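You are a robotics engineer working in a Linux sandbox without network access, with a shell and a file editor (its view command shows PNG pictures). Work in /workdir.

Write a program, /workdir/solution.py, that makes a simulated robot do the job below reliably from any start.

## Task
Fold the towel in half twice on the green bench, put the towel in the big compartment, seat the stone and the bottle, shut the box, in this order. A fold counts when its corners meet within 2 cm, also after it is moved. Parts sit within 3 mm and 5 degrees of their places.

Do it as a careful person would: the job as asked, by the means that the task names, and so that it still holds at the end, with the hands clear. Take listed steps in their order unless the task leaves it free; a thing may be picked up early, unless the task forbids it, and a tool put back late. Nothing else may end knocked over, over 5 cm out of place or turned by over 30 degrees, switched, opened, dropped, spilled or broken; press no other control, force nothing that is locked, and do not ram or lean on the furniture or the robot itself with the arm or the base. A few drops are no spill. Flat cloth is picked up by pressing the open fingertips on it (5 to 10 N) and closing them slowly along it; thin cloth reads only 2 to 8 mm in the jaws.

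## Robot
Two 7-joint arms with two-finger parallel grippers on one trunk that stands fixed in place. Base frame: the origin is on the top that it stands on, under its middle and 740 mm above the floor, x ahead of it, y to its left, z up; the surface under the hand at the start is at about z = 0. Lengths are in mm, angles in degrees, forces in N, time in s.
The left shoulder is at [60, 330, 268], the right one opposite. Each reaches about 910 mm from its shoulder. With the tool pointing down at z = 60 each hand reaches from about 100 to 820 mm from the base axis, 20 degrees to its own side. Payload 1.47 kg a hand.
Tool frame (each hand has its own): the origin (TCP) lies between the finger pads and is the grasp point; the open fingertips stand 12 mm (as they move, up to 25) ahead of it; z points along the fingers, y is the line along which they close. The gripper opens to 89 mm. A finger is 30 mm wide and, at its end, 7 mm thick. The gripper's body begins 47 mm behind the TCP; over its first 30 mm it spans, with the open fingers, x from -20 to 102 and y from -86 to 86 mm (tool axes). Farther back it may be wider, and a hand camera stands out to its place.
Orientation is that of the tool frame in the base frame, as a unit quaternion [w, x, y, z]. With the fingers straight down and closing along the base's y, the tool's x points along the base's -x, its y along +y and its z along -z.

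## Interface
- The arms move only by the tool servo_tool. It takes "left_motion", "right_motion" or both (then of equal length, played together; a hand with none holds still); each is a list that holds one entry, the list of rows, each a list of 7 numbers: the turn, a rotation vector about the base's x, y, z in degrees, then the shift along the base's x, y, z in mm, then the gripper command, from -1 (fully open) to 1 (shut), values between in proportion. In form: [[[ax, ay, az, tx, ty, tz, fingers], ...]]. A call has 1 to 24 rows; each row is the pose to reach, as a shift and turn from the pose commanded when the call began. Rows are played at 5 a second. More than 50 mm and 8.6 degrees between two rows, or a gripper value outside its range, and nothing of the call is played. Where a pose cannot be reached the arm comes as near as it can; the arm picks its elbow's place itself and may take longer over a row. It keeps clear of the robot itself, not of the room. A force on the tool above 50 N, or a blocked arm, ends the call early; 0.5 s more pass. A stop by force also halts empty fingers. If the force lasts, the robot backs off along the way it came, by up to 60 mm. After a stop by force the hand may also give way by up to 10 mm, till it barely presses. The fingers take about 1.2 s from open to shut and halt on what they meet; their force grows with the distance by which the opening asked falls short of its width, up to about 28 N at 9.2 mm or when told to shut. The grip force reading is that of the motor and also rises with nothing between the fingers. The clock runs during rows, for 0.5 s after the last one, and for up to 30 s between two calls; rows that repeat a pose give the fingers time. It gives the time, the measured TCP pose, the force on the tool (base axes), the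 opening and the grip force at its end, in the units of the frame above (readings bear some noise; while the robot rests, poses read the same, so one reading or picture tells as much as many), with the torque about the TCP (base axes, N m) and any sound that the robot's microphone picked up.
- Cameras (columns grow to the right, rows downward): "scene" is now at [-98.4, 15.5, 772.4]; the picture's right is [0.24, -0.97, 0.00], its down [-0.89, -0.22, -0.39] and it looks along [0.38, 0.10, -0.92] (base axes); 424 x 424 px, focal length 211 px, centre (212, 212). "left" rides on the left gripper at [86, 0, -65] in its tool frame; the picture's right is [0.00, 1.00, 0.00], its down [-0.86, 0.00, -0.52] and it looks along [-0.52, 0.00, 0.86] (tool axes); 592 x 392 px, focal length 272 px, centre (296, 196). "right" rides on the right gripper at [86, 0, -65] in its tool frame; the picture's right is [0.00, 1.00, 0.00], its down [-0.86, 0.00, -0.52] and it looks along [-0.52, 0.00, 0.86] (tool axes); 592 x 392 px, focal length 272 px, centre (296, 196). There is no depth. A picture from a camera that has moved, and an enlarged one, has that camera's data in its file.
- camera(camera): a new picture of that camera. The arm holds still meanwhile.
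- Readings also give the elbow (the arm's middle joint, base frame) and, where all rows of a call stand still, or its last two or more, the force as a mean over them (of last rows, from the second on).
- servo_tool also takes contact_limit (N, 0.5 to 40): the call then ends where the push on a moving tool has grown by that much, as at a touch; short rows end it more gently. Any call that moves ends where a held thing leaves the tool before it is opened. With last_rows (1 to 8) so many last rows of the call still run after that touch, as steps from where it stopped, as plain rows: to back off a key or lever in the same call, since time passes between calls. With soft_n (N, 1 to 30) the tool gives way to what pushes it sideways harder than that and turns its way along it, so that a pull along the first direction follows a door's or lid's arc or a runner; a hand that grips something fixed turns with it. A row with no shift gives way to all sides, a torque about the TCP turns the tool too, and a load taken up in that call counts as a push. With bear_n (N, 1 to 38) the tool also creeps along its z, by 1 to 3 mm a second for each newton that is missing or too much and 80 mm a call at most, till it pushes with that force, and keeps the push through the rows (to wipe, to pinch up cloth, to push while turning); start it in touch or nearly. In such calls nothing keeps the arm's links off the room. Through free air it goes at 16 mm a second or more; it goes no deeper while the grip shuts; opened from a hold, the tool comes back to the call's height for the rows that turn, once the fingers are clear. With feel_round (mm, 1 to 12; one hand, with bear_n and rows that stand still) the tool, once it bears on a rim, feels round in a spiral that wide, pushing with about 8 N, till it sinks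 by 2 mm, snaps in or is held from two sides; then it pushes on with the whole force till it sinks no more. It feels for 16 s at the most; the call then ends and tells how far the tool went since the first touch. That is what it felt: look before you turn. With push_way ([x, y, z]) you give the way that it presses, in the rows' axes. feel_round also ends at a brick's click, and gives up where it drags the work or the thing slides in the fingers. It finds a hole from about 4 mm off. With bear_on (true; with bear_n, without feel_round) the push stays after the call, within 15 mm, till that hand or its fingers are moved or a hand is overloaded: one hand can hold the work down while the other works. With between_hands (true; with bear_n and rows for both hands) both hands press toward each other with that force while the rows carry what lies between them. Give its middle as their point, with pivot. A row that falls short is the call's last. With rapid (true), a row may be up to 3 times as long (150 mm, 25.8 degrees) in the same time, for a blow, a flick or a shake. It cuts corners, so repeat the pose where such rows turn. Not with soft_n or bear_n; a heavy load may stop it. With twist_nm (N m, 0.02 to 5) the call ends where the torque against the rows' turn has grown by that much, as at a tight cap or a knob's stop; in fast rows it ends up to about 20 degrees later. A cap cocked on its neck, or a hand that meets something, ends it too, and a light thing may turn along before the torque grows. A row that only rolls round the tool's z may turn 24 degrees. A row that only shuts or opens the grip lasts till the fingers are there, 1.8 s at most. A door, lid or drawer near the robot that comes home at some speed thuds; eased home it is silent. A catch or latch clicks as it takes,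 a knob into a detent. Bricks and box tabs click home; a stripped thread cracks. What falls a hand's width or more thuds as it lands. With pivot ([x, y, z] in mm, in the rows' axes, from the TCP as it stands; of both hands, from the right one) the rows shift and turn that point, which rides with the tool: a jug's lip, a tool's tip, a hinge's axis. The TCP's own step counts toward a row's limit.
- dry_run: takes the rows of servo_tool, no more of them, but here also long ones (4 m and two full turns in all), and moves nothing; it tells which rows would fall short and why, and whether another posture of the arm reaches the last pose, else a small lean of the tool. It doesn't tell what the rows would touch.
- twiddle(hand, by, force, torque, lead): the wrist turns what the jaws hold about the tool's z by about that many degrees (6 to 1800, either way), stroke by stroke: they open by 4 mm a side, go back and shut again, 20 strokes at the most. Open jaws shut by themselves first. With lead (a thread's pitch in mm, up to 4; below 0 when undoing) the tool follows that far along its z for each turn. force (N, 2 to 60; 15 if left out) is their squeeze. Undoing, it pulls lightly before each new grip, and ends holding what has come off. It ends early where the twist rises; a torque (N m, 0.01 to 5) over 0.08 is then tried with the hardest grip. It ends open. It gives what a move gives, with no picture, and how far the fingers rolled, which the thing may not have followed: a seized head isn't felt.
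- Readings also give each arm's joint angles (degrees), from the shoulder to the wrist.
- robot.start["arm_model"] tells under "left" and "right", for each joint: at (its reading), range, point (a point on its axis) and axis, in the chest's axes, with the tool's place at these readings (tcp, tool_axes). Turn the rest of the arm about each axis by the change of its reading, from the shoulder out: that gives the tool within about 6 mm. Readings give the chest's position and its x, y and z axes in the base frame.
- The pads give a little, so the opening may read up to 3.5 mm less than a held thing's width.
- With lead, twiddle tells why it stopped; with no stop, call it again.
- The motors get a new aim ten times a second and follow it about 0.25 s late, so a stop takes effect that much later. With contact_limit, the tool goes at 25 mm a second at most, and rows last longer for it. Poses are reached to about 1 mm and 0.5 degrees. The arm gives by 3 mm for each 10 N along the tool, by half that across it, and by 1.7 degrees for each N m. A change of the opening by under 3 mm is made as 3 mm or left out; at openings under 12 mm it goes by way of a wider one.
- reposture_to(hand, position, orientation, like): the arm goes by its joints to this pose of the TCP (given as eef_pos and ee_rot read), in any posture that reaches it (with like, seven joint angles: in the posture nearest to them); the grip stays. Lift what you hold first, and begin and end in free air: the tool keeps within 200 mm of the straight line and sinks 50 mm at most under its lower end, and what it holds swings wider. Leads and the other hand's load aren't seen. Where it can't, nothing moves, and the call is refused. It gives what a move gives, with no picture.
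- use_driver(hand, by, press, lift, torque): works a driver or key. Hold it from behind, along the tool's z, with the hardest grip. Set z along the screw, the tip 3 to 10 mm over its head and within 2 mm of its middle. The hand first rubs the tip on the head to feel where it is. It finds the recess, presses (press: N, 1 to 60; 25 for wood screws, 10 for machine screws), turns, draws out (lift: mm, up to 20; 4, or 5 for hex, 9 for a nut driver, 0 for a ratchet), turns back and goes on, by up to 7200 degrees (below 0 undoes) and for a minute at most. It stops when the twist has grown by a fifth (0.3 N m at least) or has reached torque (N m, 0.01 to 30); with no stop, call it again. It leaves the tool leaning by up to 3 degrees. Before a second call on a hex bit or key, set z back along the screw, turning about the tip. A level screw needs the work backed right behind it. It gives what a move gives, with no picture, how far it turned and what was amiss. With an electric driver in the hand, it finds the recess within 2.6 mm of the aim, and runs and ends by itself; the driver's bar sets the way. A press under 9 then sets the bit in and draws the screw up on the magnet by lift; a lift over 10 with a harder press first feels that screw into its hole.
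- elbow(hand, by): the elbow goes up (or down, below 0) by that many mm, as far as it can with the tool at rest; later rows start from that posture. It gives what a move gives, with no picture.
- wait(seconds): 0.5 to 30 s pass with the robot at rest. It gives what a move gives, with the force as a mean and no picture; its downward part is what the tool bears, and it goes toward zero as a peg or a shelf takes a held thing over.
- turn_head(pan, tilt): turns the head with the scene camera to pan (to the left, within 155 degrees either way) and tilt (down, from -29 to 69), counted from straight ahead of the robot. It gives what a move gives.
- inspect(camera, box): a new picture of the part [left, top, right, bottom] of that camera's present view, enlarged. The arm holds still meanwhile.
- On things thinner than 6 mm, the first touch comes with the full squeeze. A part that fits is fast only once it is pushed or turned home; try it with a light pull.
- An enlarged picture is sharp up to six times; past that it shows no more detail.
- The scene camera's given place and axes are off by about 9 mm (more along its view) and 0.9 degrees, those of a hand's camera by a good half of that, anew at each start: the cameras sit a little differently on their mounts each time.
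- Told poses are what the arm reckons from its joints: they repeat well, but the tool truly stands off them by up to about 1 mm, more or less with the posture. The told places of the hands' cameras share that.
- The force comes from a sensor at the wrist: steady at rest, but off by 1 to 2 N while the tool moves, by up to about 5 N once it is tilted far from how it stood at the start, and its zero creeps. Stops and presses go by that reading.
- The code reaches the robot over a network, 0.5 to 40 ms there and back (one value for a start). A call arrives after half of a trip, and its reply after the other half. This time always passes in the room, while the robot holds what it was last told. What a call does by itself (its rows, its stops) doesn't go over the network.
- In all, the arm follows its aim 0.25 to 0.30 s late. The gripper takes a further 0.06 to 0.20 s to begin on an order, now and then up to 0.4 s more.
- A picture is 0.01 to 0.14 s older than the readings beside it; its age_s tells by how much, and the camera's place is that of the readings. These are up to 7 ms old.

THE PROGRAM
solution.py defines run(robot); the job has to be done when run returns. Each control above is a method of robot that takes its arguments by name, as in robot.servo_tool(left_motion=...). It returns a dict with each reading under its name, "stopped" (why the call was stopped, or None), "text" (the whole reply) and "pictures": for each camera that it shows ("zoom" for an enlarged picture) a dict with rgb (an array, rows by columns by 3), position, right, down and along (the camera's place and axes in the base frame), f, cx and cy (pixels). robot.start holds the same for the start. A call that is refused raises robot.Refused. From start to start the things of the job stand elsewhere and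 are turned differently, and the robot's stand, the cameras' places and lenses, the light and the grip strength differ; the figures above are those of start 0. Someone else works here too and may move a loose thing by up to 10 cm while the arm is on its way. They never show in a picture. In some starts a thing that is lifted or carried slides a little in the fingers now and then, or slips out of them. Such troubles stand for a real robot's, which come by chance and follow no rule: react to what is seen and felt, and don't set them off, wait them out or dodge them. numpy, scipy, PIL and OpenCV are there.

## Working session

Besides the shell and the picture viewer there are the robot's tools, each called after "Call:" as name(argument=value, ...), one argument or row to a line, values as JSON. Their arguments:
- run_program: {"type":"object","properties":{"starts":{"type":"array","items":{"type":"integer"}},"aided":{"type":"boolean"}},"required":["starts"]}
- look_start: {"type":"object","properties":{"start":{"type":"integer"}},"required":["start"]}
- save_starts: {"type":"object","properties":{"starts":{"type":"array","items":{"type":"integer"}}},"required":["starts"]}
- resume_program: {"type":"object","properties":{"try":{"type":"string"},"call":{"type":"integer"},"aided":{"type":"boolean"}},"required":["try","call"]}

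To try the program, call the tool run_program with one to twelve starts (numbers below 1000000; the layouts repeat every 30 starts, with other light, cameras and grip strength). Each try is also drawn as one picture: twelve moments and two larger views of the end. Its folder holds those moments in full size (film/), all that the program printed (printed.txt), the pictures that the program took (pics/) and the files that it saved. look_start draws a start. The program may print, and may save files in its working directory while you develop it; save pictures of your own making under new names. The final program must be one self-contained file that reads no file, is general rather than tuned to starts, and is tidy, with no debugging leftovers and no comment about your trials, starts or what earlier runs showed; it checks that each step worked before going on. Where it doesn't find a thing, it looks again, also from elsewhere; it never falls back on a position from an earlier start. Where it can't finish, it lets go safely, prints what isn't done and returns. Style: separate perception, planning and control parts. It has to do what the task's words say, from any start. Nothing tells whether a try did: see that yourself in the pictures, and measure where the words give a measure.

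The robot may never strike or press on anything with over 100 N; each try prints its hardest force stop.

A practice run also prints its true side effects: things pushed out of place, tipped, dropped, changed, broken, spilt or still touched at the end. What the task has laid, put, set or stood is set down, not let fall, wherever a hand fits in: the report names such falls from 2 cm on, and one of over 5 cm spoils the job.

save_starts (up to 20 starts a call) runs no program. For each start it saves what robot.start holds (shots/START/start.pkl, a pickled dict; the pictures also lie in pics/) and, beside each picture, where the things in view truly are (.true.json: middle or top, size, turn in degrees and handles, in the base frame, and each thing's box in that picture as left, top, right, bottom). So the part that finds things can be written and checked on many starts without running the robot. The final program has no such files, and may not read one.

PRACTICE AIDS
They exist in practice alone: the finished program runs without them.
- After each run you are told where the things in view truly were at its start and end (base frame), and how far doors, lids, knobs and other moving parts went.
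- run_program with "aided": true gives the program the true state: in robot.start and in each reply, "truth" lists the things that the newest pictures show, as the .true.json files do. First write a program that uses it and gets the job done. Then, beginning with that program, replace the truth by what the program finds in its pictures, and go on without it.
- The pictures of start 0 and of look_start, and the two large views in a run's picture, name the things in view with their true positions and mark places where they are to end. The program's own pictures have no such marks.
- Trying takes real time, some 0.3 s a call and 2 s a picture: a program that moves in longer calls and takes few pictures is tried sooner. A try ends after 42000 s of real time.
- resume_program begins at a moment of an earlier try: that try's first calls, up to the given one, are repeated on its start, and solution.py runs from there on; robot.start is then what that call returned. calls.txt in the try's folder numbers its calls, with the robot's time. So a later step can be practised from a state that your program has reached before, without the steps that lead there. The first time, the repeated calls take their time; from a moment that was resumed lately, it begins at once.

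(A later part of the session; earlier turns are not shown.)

```bash
cd /workdir && cat src/d_towel.py src/g_strokes.py
```

```text
# ======================================================================================
# Perception: the towel
# ======================================================================================

def crossing(first, second):
    """Where the straight lines through two runs of points meet."""
    (a, u), (b, v) = ((points.mean(0), np.linalg.svd(points - points.mean(0))[2][0]) for points in (first, second))
    return a + u * np.linalg.lstsq(np.stack([u, -v], 1), b - a, rcond=None)[0][0]


@dataclass
class Corner:
    """A corner of the towel's outline; `merit` is near 1 if it looks like one of the cloth's own, lying flat."""
    index: int
    point: np.ndarray
    inward: float
    merit: float


class Towel:
    """The towel as some views show it from above. Its outline runs anticlockwise with a point every millimetre."""

    def __init__(self, views, bench):
        self.grid = grid = Grid(bench.centre, np.ptp(bench.corners(), axis=0) / 2, 1.25)
        self.bare, cover = (np.any([grid.show(view, view.material(name), 1.5) > 0.5 for view in views], axis=0)
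                            for name in ("bench", "towel"))
        cover = ndimage.binary_opening(cover & ~self.bare & (bench.distance(grid.points) < -8), iterations=2)
        contours = cv2.findContours(ndimage.binary_dilation(cover).astype(np.uint8), cv2.RETR_EXTERNAL, cv2.CHAIN_APPROX_NONE)[0]
        self.area = max(map(cv2.contourArea, contours), default=0.0) * grid.cell ** 2
        if self.area < 3000:
            raise Trouble("the towel is not in view")
        points = ndimage.gaussian_filter1d(grid.place(max(contours, key=cv2.contourArea)[::-1, 0]), 1.5, axis=0, mode="wrap")
        lengths = np.r_[0, np.cumsum(norm(np.diff(points, axis=0)))]
        self.outline = np.stack([np.interp(np.arange(0, lengths[-1]), lengths, values) for values in points.T], -1)
        self.prism = bounding_rect(self.outline, 50.0)
        shading = ndimage.gaussian_filter(np.log(grid.show(views[0], views[0].rgb[..., 0], 1.5) + 8), 1.6)
        self.even = np.hypot(*np.gradient(shading)) < 0.012 * grid.cell
        every = np.arange(len(self.outline))
        self.free = grid.read(self.bare, self.outline - 4 * direction(self.inward(every, 4))) > 0.5

    def at(self, index):
        return self.outline[np.asarray(index, int) % len(self.outline)]

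    def inward(self, index, reach=15):
        return heading(left_of(self.at(index + reach) - self.at(index - reach)))

    def bend(self, index, reach):
        return wrap(self.inward(index + reach // 2 + 2, reach // 2) - self.inward(index - reach // 2 - 2, reach // 2))

    def straight_run(self, index, way):
        """How far the outline runs straight from a corner on, forwards (way 1) or backwards (-1)."""
        for length in range(20, 320, 5):
            points = self.at(index + way * np.arange(5, length))
            if np.abs((points - points[0]) @ left_of(unit(points[-1] - points[0]))).max() > 1.2 + length / 70:
                break
        return length - 5

    def smooth_run(self, index, way):
        """How far the outline runs from a corner on before it has a kink, as where an edge dives under a fold."""
        lengths = np.arange(25, 320)
        return int(lengths[(np.abs(self.bend(index + way * lengths, 10)) > 33) | (lengths == 319)][0])

    @cached_property
    def corners(self):
        bends = self.bend(np.arange(len(self.outline)), 16)
        corners = []
        for index in np.flatnonzero((bends > 45) & (bends == ndimage.maximum_filter1d(bends, 31, mode="wrap"))):
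            runs = [self.straight_run(index, way) for way in (-1, 1)]
            legs = [self.at(index + way * np.arange(5, min(run, 45))) for way, run in zip((-1, 1), runs)]
            point, ways = crossing(*legs), [unit(leg[-1] - leg[0]) for leg in legs]
            patch = np.array([point + a * ways[0] + b * ways[1] for a in range(9, 50, 5) for b in range(9, 60 - a, 5)])
            faults = [(np.degrees(np.arccos(ways[0] @ ways[1])) - 90) / 14, max(norm(point - self.at(index)) - 3, 0) / 6,
                      1 - self.grid.read(self.even, patch).mean(), *(max(1 - run / 70, 0) for run in runs),
                      3 * (1 - self.free.take(index + np.arange(-30, 31), mode="wrap").mean())]
            corners.append(Corner(index, point, heading(sum(ways)), 1 / (1 + np.square(faults).sum())))
        return sorted(corners, key=lambda corner: -corner.merit)

    def corner_near(self, point, inward, reach):
        """The corner that lies near a point and opens about that way, or None."""
        return next((corner for corner in self.corners if corner.merit > 0.1
                     and norm(corner.point - point) < reach and abs(wrap(corner.inward - inward)) < 30), None)

    def seen_from(self, frame):
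        return Rect(frame[:2], frame[2], (0, 0)).inward(self.outline)

    def edge_ahead(self, frame, lane):
        """How far ahead of a frame the cloth begins, within `lane` to either side; negative if the frame lies on it."""
        ahead, aside = self.seen_from(frame).T
        facing = np.abs(wrap(self.inward(np.arange(len(ahead)), 6) - frame[2])) < 50
        chosen = self.free & facing & (np.abs(aside) < lane)
        if chosen.sum() < 8:
            raise Trouble("an edge of the towel is not where it should be")
        return np.median(ahead[chosen])

    def square_corner(self, guess):
        """The frame at which two edges would meet; like the `guess`, it faces into the cloth between them."""
        ahead = [self.edge_ahead(placed(placed(guess, 0.0, 0.0, 45 * side), 0.0, -40.0 * side), 25.0) for side in (1, -1)]
        return placed(guess, (ahead[0] + ahead[1]) / np.sqrt(2), (ahead[0] - ahead[1]) / np.sqrt(2))

    def is_seen_by(self, view):
        """Whether a later view still shows the outline where it was."""
        index = np.flatnonzero(self.free)
        shift = 8 * direction(self.inward(index))
        inner, outer = (view.project(at_height(self.at(index) + side * shift, 1.5)) for side in (1, -1))
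        towel, bench = view.material("towel"), view.material("bench")
        right = (view.sample(towel, inner) * view.sample(bench, outer)).sum()
        return right > 0.7 * view.sample(bench, inner).sum()


# ======================================================================================
# Planning: handling the towel
#
# Every step with the towel is a stroke: the jaws bite an edge, lift the towel till it hangs,
# take it to a station and lay it down there. Only the second fold, the flip, is made where
# the towel lies. The frame of a bite faces from the edge into the cloth. A jaw's state is
# its frame, then its height and its tilt.
# ======================================================================================

BITE_DEPTH, CORNER_ROOM, LEAST_SPAN = 15.0, 50.0, 88.0
FULL_SPAN = TOWEL_SIDE - 2 * CORNER_ROOM
HALF_SIDE = TOWEL_SIDE / 2
SPANS = (LEAST_SPAN, 145.0, FULL_SPAN)
BERTH = {"stone": 50.0, "bottle": 80.0, "lid": 12.0}
TILTS = (0.0, 20.0, -20.0, 40.0, -40.0)


@dataclass(frozen=True)
class Jaw:
    """A hand at the towel's edge, with its camera to the left (side 1) or right (-1) and its wrist leaning that way."""
    hand: str
    side: int
    lean: float = 0.0

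    def pose(self, state, opening=3.0):
        axes = tool_axes(state[..., 2] - 90 * self.side, -self.lean, self.side * state[..., 4])
        tips = at_height(state[..., :2], state[..., 3] + 15 * np.sin(np.radians(abs(self.lean))))
        return Pose(tips - tip_length(opening) * axes[..., 2], axes)


@dataclass(frozen=True)
class Rub:
    """How the fingertips go from a `first` to a `last` opening while they press on the cloth.

    The jaw goes ahead by the part `drift` of that change, and its rear finger stands lower by `heel`.
    """
    first: float
    last: float
    drift: float
    heel: float
    force: float

    @property
    def openings(self):
        return np.r_[[self.first] * 3, np.linspace(self.first, self.last, 11), self.last]

    def state(self, frames, opening, height=6.0):
        tilt = np.degrees(np.arctan2(self.heel, max(opening + 7, 15)))
        return np.array([(*frame, height, tilt) for frame in placed(frames, self.drift * abs(opening - self.first))])


BITES = {"spread": Rub(48.0, 0.0, 0.2, 1.2, 8.0), "halve": Rub(46.0, 0.0, 0.2, 1.2, 8.0),
         "flip": Rub(55.0, 0.0, 0.35, 2.0, 8.0), "stow": Rub(70.0, 0.0, 0.35, 3.0, 8.0)}
WIPE = Rub(14.0, 88.0, 0.5, 5.0, 4.0)


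@dataclass(frozen=True)
class Stroke:
    """`kind` is "spread", "halve", "flip" or "stow"; the jaws hold at `offsets` to the left of the station."""
    kind: str
    offsets: tuple
    width: float
    length: float = TOWEL_SIDE

    @property
    def span(self):
        return self.offsets[0] - self.offsets[-1]

    @property
    def way(self):
        """(along, height) of the jaws at the station."""
        if self.kind == "spread":
            return (self.length, 360.0 - 0.3 * self.span), (self.length - 215.0, 115.0), (0.0, 6.0)
        if self.kind == "halve":
            return (-25.0, 285.0), (215.0, 115.0), (110.0, 85.0), (31.0, 7.0)
        if self.kind == "flip":
            angles = np.linspace(0, np.pi, 21)
            return tuple(zip(34 + (self.length - 76) * (1 - np.cos(angles)) / 2, 8 + 105 * np.sin(angles) ** 1.4))
        return (55.0, 280.0), (65.0, 200.0), (20.0, 150.0), (-40.0, 80.0), (-60.0, 16.0)

    @property
    def sheet(self):
        """The part of the bench that the cloth sweeps, in the station's frame."""
        first, last = (-25.0, self.length - 10) if self.kind == "spread" else (-25.0, 185.0)
        return Rect(np.array([(first + last) / 2, 0.0]), 0.0, (last - first, self.width))

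    @property
    def stances(self):
        """The ways to put the hands on the bites, which are listed from left to right."""
        if not self.span:
            return [(Jaw(hand, side),) for hand in HANDS for side in (1, -1)]
        lean = float(np.interp(self.span, (LEAST_SPAN, 180), (24, 0)))
        ways = [(1, lean / 2, -1, lean / 2), (1, 0.0, -1, max(lean, 16.0)), (1, max(lean, 16.0), -1, 0.0)]
        ways += [(side, 0.0, side, 0.0) for side in (1, -1) if self.span > 180]
        return [(Jaw(hands[0], *way[:2]), Jaw(hands[1], *way[2:])) for hands in (HANDS, HANDS[::-1]) for way in ways]

    def state(self, station, along, height):
        return np.array([(*placed(station, along, offset), height, 0.0) for offset in self.offsets])

    def next_holds(self, frames):
        """The holds that the towel offers once this stroke has laid it at these stations."""
        if self.kind == "halve":
            return [flipping_hold(placed(frames, 0.0, end * HALF_SIDE, -90 * end), end) for end in (1, -1)]
        if self.kind == "flip":
            return [stowing_hold(placed(frames, self.length, 0.0, 135 * np.sign(self.offsets[0])))]
        holds = []
        for end in (1, -1) if self.kind == "spread" else ():
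            inside = end * (self.width / 2 - BITE_DEPTH)
            if not self.span:
                holds.append(Hold(spreading(LEAST_SPAN, end), [placed(frames, 200 + along * end, end * 50, -90 * end) for along in (44, -44)]))
            elif end * sum(self.offsets) >= 0:
                holds.append(Hold(HALVE, [placed(frames, 130 + along * end, inside, -90 * end) for along in (95, -95)]))
        if self.span >= FULL_SPAN:
            holds.append(Hold(HALVE, [placed(frames, self.length - 50, -offset, 180) for offset in HALVE.offsets]))
        return holds


@dataclass
class Hold:
    """The frames of the bites for a stroke, a cost for how little it promises and, for a flip, its station."""
    stroke: Stroke
    bites: list
    cost: float = 0.0
    station: np.ndarray = None


def spreading(span, end, length=325.0):
    """The stroke that lays the towel out from jaws `span` apart, with a corner by the left (end 1) or the right one."""
    width = min(TOWEL_SIDE, span + 150.0)
    outer = min(width / 2 - CORNER_ROOM, span) if span < FULL_SPAN else span / 2
    return Stroke("spread", tuple(sorted({end * outer, end * (outer - span)}, reverse=True)), width, length)


HALVE = Stroke("halve", (FULL_SPAN / 2, -FULL_SPAN / 2), TOWEL_SIDE)
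STOW = Stroke("stow", (0.0,), HALF_SIDE)


def flipping_hold(station, side, length=TOWEL_SIDE):
    """`station` faces from one pair of tips of the halved towel to the other, with the cloth on its left (side 1) or right."""
    offset = side * HALF_SIDE / 2
    return Hold(Stroke("flip", (offset,), HALF_SIDE, length), [placed(station, BITE_DEPTH, offset)], station=station)


def stowing_hold(tips):
    """`tips` faces from the four tips of the folded towel to its middle."""
    return Hold(STOW, [placed(tips, 21.0)])


def unfolding_holds(towel):
    """The holds that bring a rumpled towel nearer to hanging flat from both ends of one edge."""
    def bite(index):
        return placed(np.r_[towel.at(index), towel.inward(index)], BITE_DEPTH)

    def pair(first, second):
        left, right = bite(min(first, second)), bite(max(first, second))
        facing = heading(left_of(right[:2] - left[:2]))
        return [np.r_[frame[:2], facing + np.clip(wrap(frame[2] - facing), -35, 35)] for frame in (left, right)]

    holds, room = [], int(CORNER_ROOM)
    for corner, way in itertools.product(towel.corners[:5], (1, -1)):
        first, doubt, run = corner.index + way * room, 50 * (1 - corner.merit), towel.smooth_run(corner.index, way)
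        holds.append(Hold(spreading(0.0, 1), [bite(first)], 40 + doubt + 0.1 * max(100 - run, 0)))
        for span in SPANS:
            steps = [step for step in range(int(span), int(span) + 50, 2) if norm((bite(first + way * step) - bite(first))[:2]) >= span]
            if steps:
                beyond = max(room + steps[0] + 10 - run, 0)
                holds.append(Hold(spreading(span, way), pair(first, first + way * steps[0]), 40 + doubt - 0.12 * span + 0.2 * beyond))
    for start, end in itertools.permutations(towel.corners[:5], 2):
        chord, arc = end.point - start.point, (end.index - start.index) % len(towel.outline)
        skews = np.abs(wrap(np.array([start.inward - 45, end.inward - 135]) - heading(chord)))
        if 200 < norm(chord) < TOWEL_SIDE + 10 and arc < 400 and skews.max() < 35:
            doubt = 50 * (2 - start.merit - end.merit) + 0.1 * (TOWEL_SIDE - norm(chord)) + 0.2 * skews.sum()
            holds.append(Hold(HALVE, pair(start.index + room, start.index + arc - room), doubt))
    return holds


def folded_holds(towel, stroke, station):
    """The next holds on a towel that a stroke has folded at a station; none if its outline is not that of the fold."""
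    middle = np.r_[towel.prism.centre, station[2] + wrap(towel.prism.yaw - station[2], 90.0)]
    size = np.ptp(np.percentile(towel.seen_from(middle), (8, 92), axis=0), axis=0)
    excess = size - (HALF_SIDE, stroke.width)
    note("folded?", excess, towel.area / size.prod())
    if (excess > 22).any() or (excess < -22).any() or not 0.9 < towel.area / size.prod() < 1.06:
< truncated lines 295-332 >
..., tight[better], 4] = tilt
        joints[index, tight[better]], margins[index, tight[better]] = trial[better], margin[better]
    margin = np.minimum(margins.min(0), pair_margin({jaw.hand: postures for jaw, postures in zip(stance, joints)}))
    return states, margin, windings(stance, states, joints)


def windings(stance, states, joints):
    turns = [(posture[..., 0] - posture[..., 6] - state[..., 2] + 90 * jaw.side) / 360
             for jaw, state, posture in zip(stance, states, joints)]
    return np.nan_to_num(np.round(turns)).astype(int)


def tightness(margin):
    """The cost of working with so little room."""
    return np.where(margin > 0, 100 / (np.clip(margin, 0, 40) + 4), np.inf)


def widened(state, span):
    """The same state with the jaws that far apart."""
    middle = state[:, :2].mean(0)
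    return np.c_[middle + span / 2 * unit(state[:, :2] - middle), state[:, 2:]]


def glide(states, step):
    """Closely spaced states of the jaws through the given ones; two jaws turn about their middle."""
    rows = []
    for start, goal in zip(states, states[1:]):
        turned = (goal - start)[:, 2].mean()
        middles = start[:, :2].mean(0), goal[:, :2].mean(0)
        spokes = start[:, :2] - middles[0], (goal[:, :2] - middles[1]) @ turn(2, turned)[:2, :2]
        length = norm((goal - start)[:, [0, 1, 3]].mean(0)) + abs(np.radians(turned)) * norm(spokes).max() + norm(spokes[1] - spokes[0]).max()
        for part in np.linspace(0, 1, int(max(length / step, norm((goal - start)[:, [2, 4]]).max() / 7)) + 2)[1:]:
            state = start + (goal - start) * part
            state[:, :2] = state[:, :2].mean(0) + (spokes[0] + (spokes[1] - spokes[0]) * part) @ turn(2, -turned * part)[:2, :2]
            rows.append(state)
    return np.array(rows)


def way_margin(stance, joints, states, room):
    """The least margin of the arms as they follow the jaws through these states."""
    rows = glide(states, 45.0)
    postures = {jaw.hand: follow(jaw.hand, joints[jaw.hand], jaw.pose(rows[:, index])) for index, jaw in enumerate(stance)}
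    return min([pair_margin(postures).min()] + [arm_margin(hand, postures[hand], room, 3.0).min() for hand in postures])


@dataclass
class Course:
    """A planned stroke: the jaws' states from the bite till they hang at the station, and from there till they let go."""
    stroke: Stroke
    stance: tuple
    station: np.ndarray
    carry: list
    lay: list
    cost: float

    def sweeps(self, towel, points):
        """How far points lie from the part of the bench that the towel and the jaws pass over."""
        spots = [towel.outline]
        spots += [jaw.pose(state).outward(gripper_points(56.0))[:36, :2] for jaw, state in zip(self.stance, self.carry[0])]
        if self.stroke.kind in ("spread", "halve"):
            spots += [self.carry[-2][:, :2].mean(0) + 0.3 * self.stroke.width * direction(np.arange(0, 360, 45)),
                      np.array([placed(self.station, *corner)[:2] for corner in self.stroke.sheet.corners()])]
        hull = cv2.convexHull(np.concatenate(spots).astype(np.float32))[:, 0]
        normals = -left_of(unit(np.roll(hull, -1, 0) - hull))
        return (points @ normals.T - (hull * normals).sum(1)).max(-1)


class StrokePlanner:
    """Finds for a hold the hands and the station from which all later strokes can be made too."""

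    DEAD_END, IN_THE_WAY = 70.0, {"stone": 5.0, "bottle": 5.0, "lid": 8.0}

    def __init__(self, room, box):
        self.box, self.room = box, room.without("towel", *self.IN_THE_WAY)
        self.loose = {}
        self.grid = Grid(room.bench.centre, np.ptp(room.bench.corners(), axis=0) / 2, 8.0)
        self.clearance = self.room.clearance(self.grid.points)
        self.stations, self.bitings, self.costs = {}, {}, {}

    def mind(self, room):
        """Takes into account where the loose things lie; they can be moved out of the way, at a cost."""
        self.loose = {name: prism for name, prism in room.prisms.items() if name in self.IN_THE_WAY}
        self.costs = {}

    def _sheets(self, stroke, frames):
        return np.stack([placed(frames, *point)[..., :2] for point in stroke.sheet.lattice(50)], -2)

    def _free_frames(self, stroke):
        """Stations at which the cloth has room, and how much."""
        if stroke.kind == "stow":
            centre = self.box.pose.outward(at_height(COMPARTMENT.centre, 0.0))
            return np.array([(*centre[:2], self.box.yaw + turned) for turned in range(45, 360, 90)]), np.full(4, 99.0)
        frames = np.array(list(itertools.product(range(0, 680, 22), range(-506, 507, 22), range(0, 360, 15))), float)
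        middles = placed(frames, stroke.sheet.centre[0])[:, :2]
        frames = frames[np.max([norm(middles - SHOULDER[hand][:2]) for hand in HANDS], axis=0) < 760]
        margins = self.grid.read(self.clearance, self._sheets(stroke, frames), -99.0).min(1)
        free = np.flatnonzero(margins > 0)
        free = free[np.linspace(0, len(free) - 1, min(len(free), 2500)).astype(int)]
        return frames[free], margins[free]

    def _workable(self, stroke, stance):
        """The stations at which a stance can make a stroke, their own costs and the hands' difference in winding."""
        if (stroke, stance) not in self.stations:
            if stroke not in self.stations:
                self.stations[stroke] = self._free_frames(stroke)
            frames, margins = self.stations[stroke]
            first = None
            for key in stroke.way[::-1]:
                _, margin, winding = self._poise_at(stroke, stance, frames, key)
                first = winding if first is None else first
                keep = (margin > 0) & (winding == first).all(0)
                frames, margins, first = frames[keep], np.minimum(margins, margin)[keep], first[:, keep]
            self.stations[stroke, stance] = frames, tightness(margins), first[0] - first[-1]
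        return self.stations[stroke, stance]

    def _poise_at(self, stroke, stance, frames, key):
        along, height = key
        room = self.room.with_open_box() if stroke.kind == "stow" else self.room
        tilts, opening = (TILTS, 3.0) if height > 50 else (TILTS[:3 if stroke.kind == "spread" else 1], 30.0)
        return poise(stance, [placed(frames, along, offset) for offset in stroke.offsets], height, tilts, room, opening)

    def _taking(self, hold, stance):
        """The jaws' states at the bite and once lifted, what it costs to take the hold so, and the windings."""
        inward, height = hold.stroke.way[0][1] * np.array((0.3, 0.95) if hold.stroke is STOW else (0.12, 0.6))
        bitten, margin, winding = poise(stance, hold.bites, 0.0, TILTS[:1], self.room, BITES[hold.stroke.kind].first + 6)
        lifted, good = bitten.copy(), margin > 0
        ahead = inward * np.mean([direction(frames[good, 2]) for frames in hold.bites], axis=0)
        lifted[:, good], high, high_winding = poise(stance, [frames[good] + at_height(ahead, 0.0) for frames in hold.bites], height, TILTS, self.room)
        margin[good] = np.where((high_winding == winding[:, good]).all(0), np.minimum(margin[good], high), 0.0)
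        return [bitten, lifted], tightness(margin) + sum(jaw.lean ** 2 for jaw in stance) / 80, winding

    def _flipping(self, hold, stance):
        """What it costs a stance to make the flips of a hold."""
        keys = (BITE_DEPTH, 0.0, 60.0), (*hold.stroke.way[10], 3.0), (hold.stroke.length - 35, 0.0, FULL_OPENING)
        _, margins, turns = zip(*(poise(stance, [placed(hold.station, along, *hold.stroke.offsets)], height, TILTS[:1], self.room, opening)
                                  for along, height, opening in keys))
        return tightness(np.min(margins, axis=0) * (np.ptp(turns, axis=0)[0] == 0))

    def _sequels(self, stroke, frames):
        """Each stroke and stance that can next carry the towel off these stations, with the costs and windings of its bite."""
        for hold in stroke.next_holds(frames):
            flipping = 0.0
            if hold.stroke.kind == "flip":
                flipping = np.min([self._flipping(hold, stance) for stance in hold.stroke.stances], axis=0)
                hold, = hold.stroke.next_holds(hold.station)
            for stance in hold.stroke.stances:
                _, cost, winding = self._taking(hold, stance)
                yield hold.stroke, stance, flipping + cost, winding

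    def _total_costs(self, stroke, stance):
        """For each workable station, the cost of this stroke and of the best run of strokes after it."""
        if (stroke, stance) not in self.costs:
            frames, costs, _ = self._workable(stroke, stance)
            if (stroke, stance) not in self.bitings:
                self.bitings[stroke, stance] = list(self._sequels(stroke, frames))
            onward = np.full(len(frames), 0.0 if stroke.kind == "stow" else np.inf)
            for next_stroke, later, cost, winding in self.bitings[stroke, stance]:
                if np.isfinite(cost).any():
                    totals, twists = self._total_costs(next_stroke, later), self._workable(next_stroke, later)[2]
                    best = np.array([totals[twists == twist].min(initial=np.inf) for twist in (0, 1, 2, -2, -1)])
                    onward = np.minimum(onward, cost + best[(winding[0] - winding[-1]).clip(-2, 2)])
            onward = np.minimum(onward, onward.min(initial=300.0) + self.DEAD_END)
            sheets = self._sheets(stroke, frames)
            self.costs[stroke, stance] = costs + onward + sum(
                self.IN_THE_WAY[name] * (prism.distance(sheets).min(-1, initial=999) < BERTH[name]) for name, prism in self.loose.items())
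        return self.costs[stroke, stance]

    def onward(self, stroke, stance, carry, joints, tries=12):
        """The best course for jaws that start from these postures and first pass the states `carry`, or None."""
        frames, _, twists = self._workable(stroke, stance)
        winding = windings(stance, carry[0], [joints[jaw.hand] for jaw in stance])
        costs = self._total_costs(stroke, stance) + norm(frames[:, :2] - carry[0][0, :2]) / 150
        costs = np.where(twists == winding[0] - winding[-1], costs, np.inf)
        room = self.room.with_open_box()
        for _ in range(tries):
            if not np.isfinite(costs).any():
                break
            best = costs.argmin()
            keys = [self._poise_at(stroke, stance, frames[best:best + 1], key) for key in stroke.way]
            unwind = 360.0 * (keys[0][2][0, 0] - winding[0])
            lay = [states[:, 0] + [0, 0, unwind, 0, 0] for states, _, _ in keys]
            middle = glide([carry[-1], lay[0]], 10.0)
            middle = middle[len(middle) // 2]
            middle[:, 3] = lay[0][:, 3]
            for pull in (0.0, 0.3, 0.6):
                via = middle + np.r_[pull * ((420.0, 0.0) - middle[:, :2].mean(0)), 0, 0, 0]
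                if way_margin(stance, joints, [*carry, via, *lay], room) > 0:
                    return Course(stroke, stance, frames[best] + [0, 0, unwind], [*carry, via, lay[0]], lay[1:], costs[best])
            costs[(norm(frames[:, :2] - frames[best, :2]) < 40) & (np.abs(wrap(frames[:, 2] - frames[best, 2])) < 20)] = np.inf
        return None

    def courses(self, holds):
        """Courses for these holds, the most promising first."""
        flips = [course for hold in holds if hold.stroke.kind == "flip" for course in self._flips(hold)]
        yield from sorted(flips, key=lambda course: course.cost)
        yield from self._carries([hold for hold in holds if hold.stroke.kind != "flip"])

    def _flips(self, hold):
        stowing = next(self._carries(hold.stroke.next_holds(hold.station)), None)
        states = [np.r_[hold.bites[0], 0.0, 0.0][None]] + [hold.stroke.state(hold.station, *key) for key in hold.stroke.way]
        for jaw, in hold.stroke.stances if stowing else ():
            joints = upright_posture(jaw.hand, jaw.pose(states[0][0]))
            cost = hold.cost + stowing.cost + self._flipping(replace(hold, station=hold.station[None]), (jaw,))[0]
            if np.isfinite(cost + joints[0]) and way_margin((jaw,), {jaw.hand: joints}, states[::3], self.room) > 0:
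                yield Course(hold.stroke, (jaw,), hold.station, states[:17], states[17:], cost)

    def _carries(self, holds):
        options = []
        for hold in holds:
            for stance in hold.stroke.stances:
                carry, cost, winding = self._taking(replace(hold, bites=[frame[None] for frame in hold.bites]), stance)
                if np.isfinite(cost[0]):
                    same = self._workable(hold.stroke, stance)[2] == winding[0] - winding[-1]
                    total = hold.cost + cost[0] + self._total_costs(hold.stroke, stance)[same].min(initial=np.inf)
                    options.append((total, hold.stroke, stance, [states[:, 0] for states in carry]))
        for total, stroke, stance, carry in sorted(options, key=lambda option: option[0]):
            joints = {jaw.hand: upright_posture(jaw.hand, jaw.pose(state)) for jaw, state in zip(stance, carry[0])}
            course = self.onward(stroke, stance, carry, joints)
            if course:
                yield replace(course, cost=total)


def plan_approach(course, room):
    """Postures just over the bites, as (hand, joints) in the order in which the hands can go there, or None."""
    over = course.carry[0] + [0, 0, 0, 85.0, 0]
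    span = norm(over[0, :2] - over[-1, :2])
    for apart, order in itertools.product((0, 50, 100, 160), itertools.permutations(range(len(over)))):
        postures, approach = {hand: resting_posture(hand) for hand in HANDS}, []
        for index in order:
            hand, state = course.stance[index].hand, widened(over, span + apart * len(approach))[index]
            joints = upright_posture(hand, course.stance[index].pose(state))
            refused = any(arm == hand and np.abs(joints - posture).max() < 2 for arm, posture in room.refused)
            if refused or arm_margin(hand, joints, room, 56.0) <= 0 or arms_gap({**postures, hand: joints}) < 33 or not find_route(
                    hand, postures[hand], joints, lambda trial: posture_gap(hand, trial, room, postures[other(hand)], 56.0), room):
                break
            postures[hand] = joints
            approach.append((hand, joints))
        else:
            return approach
    return None


def plan_parking(thing, course, towel, room):
    """A carry that takes a thing out of a course's way, and as far as can be out of the reach that the hands share."""
    def cost_of(points):
        shared = np.max([norm(points - SHOULDER[hand][:2]) for hand in HANDS], axis=0).min(1)
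        return 0.3 * (850 - shared).clip(0) + 3 * (BERTH[thing.name] + 25 - course.sweeps(towel, points).min(1)).clip(0)

    carries = (plan_carry(thing, goals, costs, room) for goals, costs in free_poses(thing, room, cost_of))
    return next((carry for carry in carries if carry), None)
```

```bash
cd /workdir && sed -n 180,228p src/g_strokes.py; cat src/j_folder.py
```

```text
    """The next holds on a towel that a stroke has folded at a station; none if its outline is not that of the fold."""
    middle = np.r_[towel.prism.centre, station[2] + wrap(towel.prism.yaw - station[2], 90.0)]
    size = np.ptp(np.percentile(towel.seen_from(middle), (8, 92), axis=0), axis=0)
    excess = size - (HALF_SIDE, stroke.width)
    note("folded?", excess, towel.area / size.prod())
    if (excess > 22).any() or (excess < -22).any() or not 0.9 < towel.area / size.prod() < 1.06:
        return []
    if stroke.kind == "flip":
        side = np.sign(stroke.offsets[0])
        return [stowing_hold(towel.square_corner(placed(middle, size[0] / 2, -side * size[1] / 2, 135 * side)))]
    tips = {end: towel.square_corner(placed(middle, -size[0] / 2, end * size[1] / 2, -45 * end))[:2] for end in (1, -1)}
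    holds = [flipping_hold(np.r_[tips[end], heading(tips[-end] - tips[end])], end, norm(tips[1] - tips[-1])) for end in tips]
    return [replace(hold, bites=[placed(bite, towel.edge_ahead(bite, 15.0) + BITE_DEPTH) for bite in hold.bites]) for hold in holds]


def arm_margin(hand, joints, room, opening):
    """How far a working arm is from its limits and from the room."""
    tool = arm_chain(hand, joints)[2]
    prisms = [prism for prism in (*room.prisms.values(), *FEET[:2], *FEET[4:]) if (tool.point[..., 2] < prism.height + 100).any()]
    points = gripper_points(opening)
    return np.min([3 * (joint_slack(joints) - 3), reach_slack(joints), room_gap(hand, joints, room.walls) - 13,
                   3 * things_gap(tool, points, prisms), things_gap(tool, points, FEET[2:4]) - 21,
                   2 * np.nan_to_num(80 - np.abs(joints[..., 4]))], axis=0)


def pair_margin(joints):
    return 5 * (arms_gap({**{hand: resting_posture(hand) for hand in HANDS}, **joints}) - 4)


def poise(stance, frames, height, tilts, room, opening=3.0):
    """Tilts each jaw at its frames so as to give its arm most room. Returns the states, the margins and the windings.

    A winding counts the full turns by which a wrist differs from its jaw's facing; it cannot change on the way.
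    """
    frames = np.array(frames)
    states = np.concatenate([frames, np.broadcast_to([height, 0.0], frames.shape[:2] + (2,))], -1)
    joints, margins = np.full(frames.shape[:2] + (7,), np.nan), np.full(frames.shape[:2], -99.0)
    for (index, jaw), tilt in itertools.product(enumerate(stance), tilts):
        tight = np.flatnonzero(margins[index] < 25)
        trial = upright_posture(jaw.hand, jaw.pose(np.c_[states[index, tight, :4], np.full(len(tight), tilt)], opening))
        tight, trial = tight[np.isfinite(trial[:, 0])], trial[np.isfinite(trial[:, 0])]
        margin = arm_margin(jaw.hand, trial, room, opening)
        better = margin > margins[index, tight] + 4
        states[index, tight[better], 4] = tilt
        joints[index, tight[better]], margins[index, tight[better]] = trial[better], margin[better]
    margin = np.minimum(margins.min(0), pair_margin({jaw.hand: postures for jaw, postures in zip(stance, joints)}))
    return states, margin, windings(stance, states, joints)




HALVE_LENGTH, FLIP_LENGTH = 152.0, 156.5


class Folder:
    """Handles the towel."""

    def __init__(self, place, packer):
        self.place, self.arms, self.eyes, self.packer = place, place.arms, place.eyes, packer
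        self.planner = StrokePlanner(place.room, place.things["box"])
        self.stance = self.state = None
        self.failed_bites = []

    @property
    def hands(self):
        return [jaw.hand for jaw in self.stance]

    @property
    def joints(self):
        return {hand: self.arms.joints(hand) for hand in self.hands}

    @property
    def span(self):
        return norm(self.state[0, :2] - self.state[-1, :2])

    @property
    def holding(self):
        return [self.arms.opening[hand] < 1 and self.arms.width(hand) > 0.8 for hand in self.hands]

    def _check_grip(self):
        if not all(self.holding):
            raise Trouble("the towel is not in the fingers")

    def _see(self, hand):
        return Towel([self.eyes.look(hand)], self.place.bench)

    def _play(self, states, openings=None, **options):
        openings = [self.arms.opening[self.hands[0]]] * len(states) if openings is None else openings
        paths = {jaw.hand: [jaw.pose(state[index], max(opening, 3.0)) for state, opening in zip(states, openings)]
                 for index, jaw in enumerate(self.stance)}
        touched = self.arms.play(paths, dict.fromkeys(paths, openings), may_slip=True, **options)
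        self.state = states[-1].copy()
        return touched

    def _glide(self, states, step, settle=0, **options):
        return self._play([*glide([self.state, *states], step), *[states[-1]] * settle], **options)

    def _at_height(self, height):
        return np.c_[self.state[:, :3], np.full(len(self.state), height), self.state[:, 4]]

    def _choose(self, holds):
        """The best course for one of the holds, with the loose things taken out of its way."""
        place = self.place
        holds = [replace(hold, cost=hold.cost + 25 * sum(norm(bite[:2] - spot) < 30 for bite in hold.bites for spot in self.failed_bites))
                 for hold in holds]
        self.planner.mind(place.room)
        for course in self.planner.courses(holds):
            approach = plan_approach(course, place.room.without(*SEATS))
            if approach:
                for name in SEATS:
                    self._clear(name, course)
                return course, approach
        raise Trouble("the hands do not get at the towel")

    def _clear(self, name, course):
        place = self.place
        berth = BERTH[name] if course.stroke.kind in ("spread", "halve") else BERTH[name] / 4
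        for _ in range(6):
            if name not in place.things or course.sweeps(place.towel, place.things[name].prism.lattice(15)).min() > berth:
                return
            with contextlib.suppress(Trouble):
                place.measure(name)
                self.packer.put_aside(name, lambda thing: plan_parking(thing, course, place.towel, place.room))

    def _touch(self, frames, rub):
        """Brings the fingertips down on the cloth."""
        self._glide([rub.state(frames, rub.first, 44.0)], 20.0, settle=1)
        self._glide([rub.state(frames, rub.first)], 6.0, contact_limit=6.0)
        tips = [self.arms.pose(jaw.hand).point - jaw.pose(state, rub.first).point for jaw, state in zip(self.stance, self.state)]
        if np.max(tips, axis=0)[2] > 14:
            raise Trouble("the fingers met something under the towel")

    def _rub(self, frames, rub):
        self._play([rub.state(frames, opening) for opening in rub.openings], rub.openings, bear_n=rub.force)

    def _bite(self, course, approach):
        arms, place, rub, frames = self.arms, self.place, BITES[course.stroke.kind], course.carry[0][:, :3]
        place.rest(other(approach[0][0]))
        place.rise(approach[0][0])
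        arms.grip({hand: rub.first for hand, _ in approach})
        self.failed_bites += list(frames[:, :2])
        for hand, joints in approach:
            place.go(hand, joints)
        self.stance, self.state = course.stance, course.carry[0] + [0, 0, 0, 75.0, 0]
        arms.move({jaw.hand: jaw.pose(state, rub.first) for jaw, state in zip(self.stance, self.state)}, step=20.0)
        self._touch(frames, rub)
        if not place.towel.is_seen_by(self.eyes.look(self.hands[0])):
            raise Trouble("the towel is not where it was")
        self._rub(frames, rub)
        self._play([self.state] * 2)
        note("bitten", [(arms.width(hand), arms.reply[hand + "_gripper_force"]) for hand in self.hands])
        self._check_grip()
        if max(map(arms.width, self.hands)) > 20:
            raise Trouble("the fingers hold more than cloth")
        self.failed_bites = []

    def _stretch(self, most):
        """Draws the jaws apart till the edge is taut. Returns their span, or None if it stays slack."""
        start, room = self.state, self.planner.room
        spans = np.arange(most, self.span, -12.0)
        span = next((span for span in spans if way_margin(self.stance, self.joints, [start, widened(start, span)], room) > 0), None)
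        if span is None or not self._glide([widened(start, span)], 1.8, contact_limit=3.0):
            return None
        tips = [self.arms.pose(hand).outward([0, 0, tip_length(3.0)])[:2] for hand in self.hands]
        self.state = widened(start, norm(tips[0] - tips[1]) - 2.0)
        self.arms.move({jaw.hand: jaw.pose(state) for jaw, state in zip(self.stance, self.state)}, may_slip=True)
        return norm(tips[0] - tips[1])

    def _course_for_span(self, course):
        """Stretches the held edge. Returns the course that suits how long it turns out to be."""
        stroke = course.stroke
        span = self._stretch(FULL_SPAN + 19)
        note("span", span)
        if stroke.kind == "halve" and span and span > FULL_SPAN - 11:
            return course
        held, end = self.span, 1 if sum(stroke.offsets) >= 0 else -1
        for width, length in itertools.product([width for width in SPANS[::-1] if width < held + 25], (325.0, 240.0)):
            start = widened(self.state, min(width, held))
            onward = self.planner.onward(spreading(width, end, length), self.stance, [self.state, start], self.joints)
            if onward:
                self._glide([widened(state, min(width, held)) for state in onward.carry[1:]], 32.0, settle=2)
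                return onward
        return course

    def _land(self, landing, edges, target):
        """Lays the held edge down so that the lower half, from its `edges` to the crease, has the `target` length."""
        back = np.sign(direction(edges[0][2]) @ direction(landing[0, 2]))
        for tries_left in (2, 1, 0):
            self._glide([np.c_[placed(landing, 15.0 * back), landing[:, 3:] + [28.0, 0]], landing], 14.0, settle=1)
            self._check_grip()
            towels = [self._see(hand) for hand in self.hands]
            excess = np.array([-towel.edge_ahead(placed(edge, 0.0, 0.0, 180), 40.0) - target for towel, edge in zip(towels, edges)])
            note("LANDED", excess + target, [round(towel.edge_ahead(edge, 60.0), 1) for towel, edge in zip(towels, edges)])
            if np.abs(excess).max() < (2.0 if len(edges) == 1 else 99) or not tries_left:
                return
            self._glide([np.c_[placed(landing, 15.0 * back), landing[:, 3:] + [28.0, 0]]], 14.0)
            landing = widened(np.c_[placed(landing, 2 * back * excess.clip(-10, 10)[:, None] * -1), landing[:, 3:]], self.span)

    def _halve(self, course):
        """Lays the lower half on the bench and the held edge on its edge."""
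        station, span = course.station, self.span
        self._glide([widened(state, span) for state in course.lay[:-1]], 24.0, settle=1)
        corners = [self._see(hand).corner_near(placed(station, 0.0, side * HALF_SIDE)[:2], station[2] - 45 * side, 75.0)
                   for hand, side in zip(self.hands, (1, -1))]
        note("resting", [corner and (corner.point, round(corner.merit, 2)) for corner in corners])
        if None in corners:
            self._glide([widened(course.lay[-1], span)], 20.0)
            raise Trouble("the lower corners of the towel do not lie flat")
        left, right = (corner.point for corner in corners)
        station = np.r_[(left + right) / 2, station[2] + wrap(heading(left_of(right - left)) - station[2])]
        tw("aim", station)
        self._land(widened(HALVE.state(station, *HALVE.way[-1]), span), HALVE.state(station, 0.0, 0.0)[:, :3], HALVE_LENGTH)
        return station

    def _flip(self, course):
        """Lays the held end on the other one and wipes it flat."""
        stroke, station = course.stroke, course.station
        side = np.sign(stroke.offsets[0])
        tips = self._see(self.hands[0]).square_corner(placed(station, stroke.length, 0.0, 135 * side))
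        note("flip shift", tips[:2] - placed(station, stroke.length)[:2])
        station = placed(np.r_[tips[:2], station[2]], -stroke.length)
        tw("aim", placed(station, stroke.length))
        self._land(stroke.state(station, *stroke.way[-1]), [placed(station, stroke.length, *stroke.offsets, 180)], FLIP_LENGTH)
        self._release(50.0)
        for inside in (120.0, 85.0):
            self.eyes.look(self.hands[0]); tw("wipe", placed(station, stroke.length))
            frames = stroke.state(station, stroke.length - inside + 10.0, 0.0)[:, :3]
            self._glide([WIPE.state(frames, WIPE.first, 70.0)], 30.0)
            self._play([self.state], [WIPE.first])
            self._touch(frames, WIPE)
            self._rub(frames, WIPE)
            self._glide([self._at_height(70.0)], 20.0)
        return station

    def _release(self, opening):
        self._play([self.state] * 5, np.linspace(0, opening, 6)[1:])
        self._glide([self._at_height(70.0)], 15.0)

    def _lay(self, course):
        """Lays the hanging towel down. Returns the stroke that was made and the frame at which it was."""
        if course.stroke.span and all(self.holding):
            course = self._course_for_span(course)
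        if course.stroke.kind in ("halve", "flip") and all(self.holding):
            return course.stroke, (self._halve if course.stroke is HALVE else self._flip)(course)
        self._glide([widened(state, min(self.span, course.stroke.span + 10)) for state in course.lay], 20.0, settle=1)
        self._check_grip()
        return course.stroke, course.station

    def let_go(self, opening=56.0):
        """Opens the fingers close over whatever is under them and takes the hands up."""
        arms = self.arms
        if not self.stance:
            return
        for hand in itertools.compress(self.hands, self.holding):
            if arms.aim[hand].point[2] > 60:
                with contextlib.suppress(Trouble):
                    arms.move({hand: arms.aim[hand].at(50.0)}, step=10.0, may_slip=True, contact_limit=6.0)
        hands, self.stance = self.hands, None
        arms.grip({hand: max(opening, arms.opening[hand]) for hand in hands}, rows=4)
        middle = np.mean([arms.aim[hand].point for hand in hands], axis=0)
        with contextlib.suppress(Trouble):
            arms.move({hand: arms.aim[hand].shifted(max(100 - middle[2], 1.0) * UP) for hand in hands}, step=20.0, may_slip=True)
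            arms.move({hand: arms.aim[hand].shifted(25 * UP + 20 * unit(arms.aim[hand].point - middle)) for hand in hands}, may_slip=True)

    def make(self, holds):
        """Makes the stroke of the best of these holds. Returns it with the frame at which the towel was laid."""
        course, approach = self._choose(holds)
        note("COURSE", course.stroke, course.stance, course.cost, course.carry[0][:, :3].round().tolist(), course.station)
        try:
            self._bite(course, approach)
            self._glide(course.carry[1:], 32.0, settle=2)
            return self._lay(course)
        finally:
            self.let_go(30.0 if course.stroke is STOW else 56.0)
```

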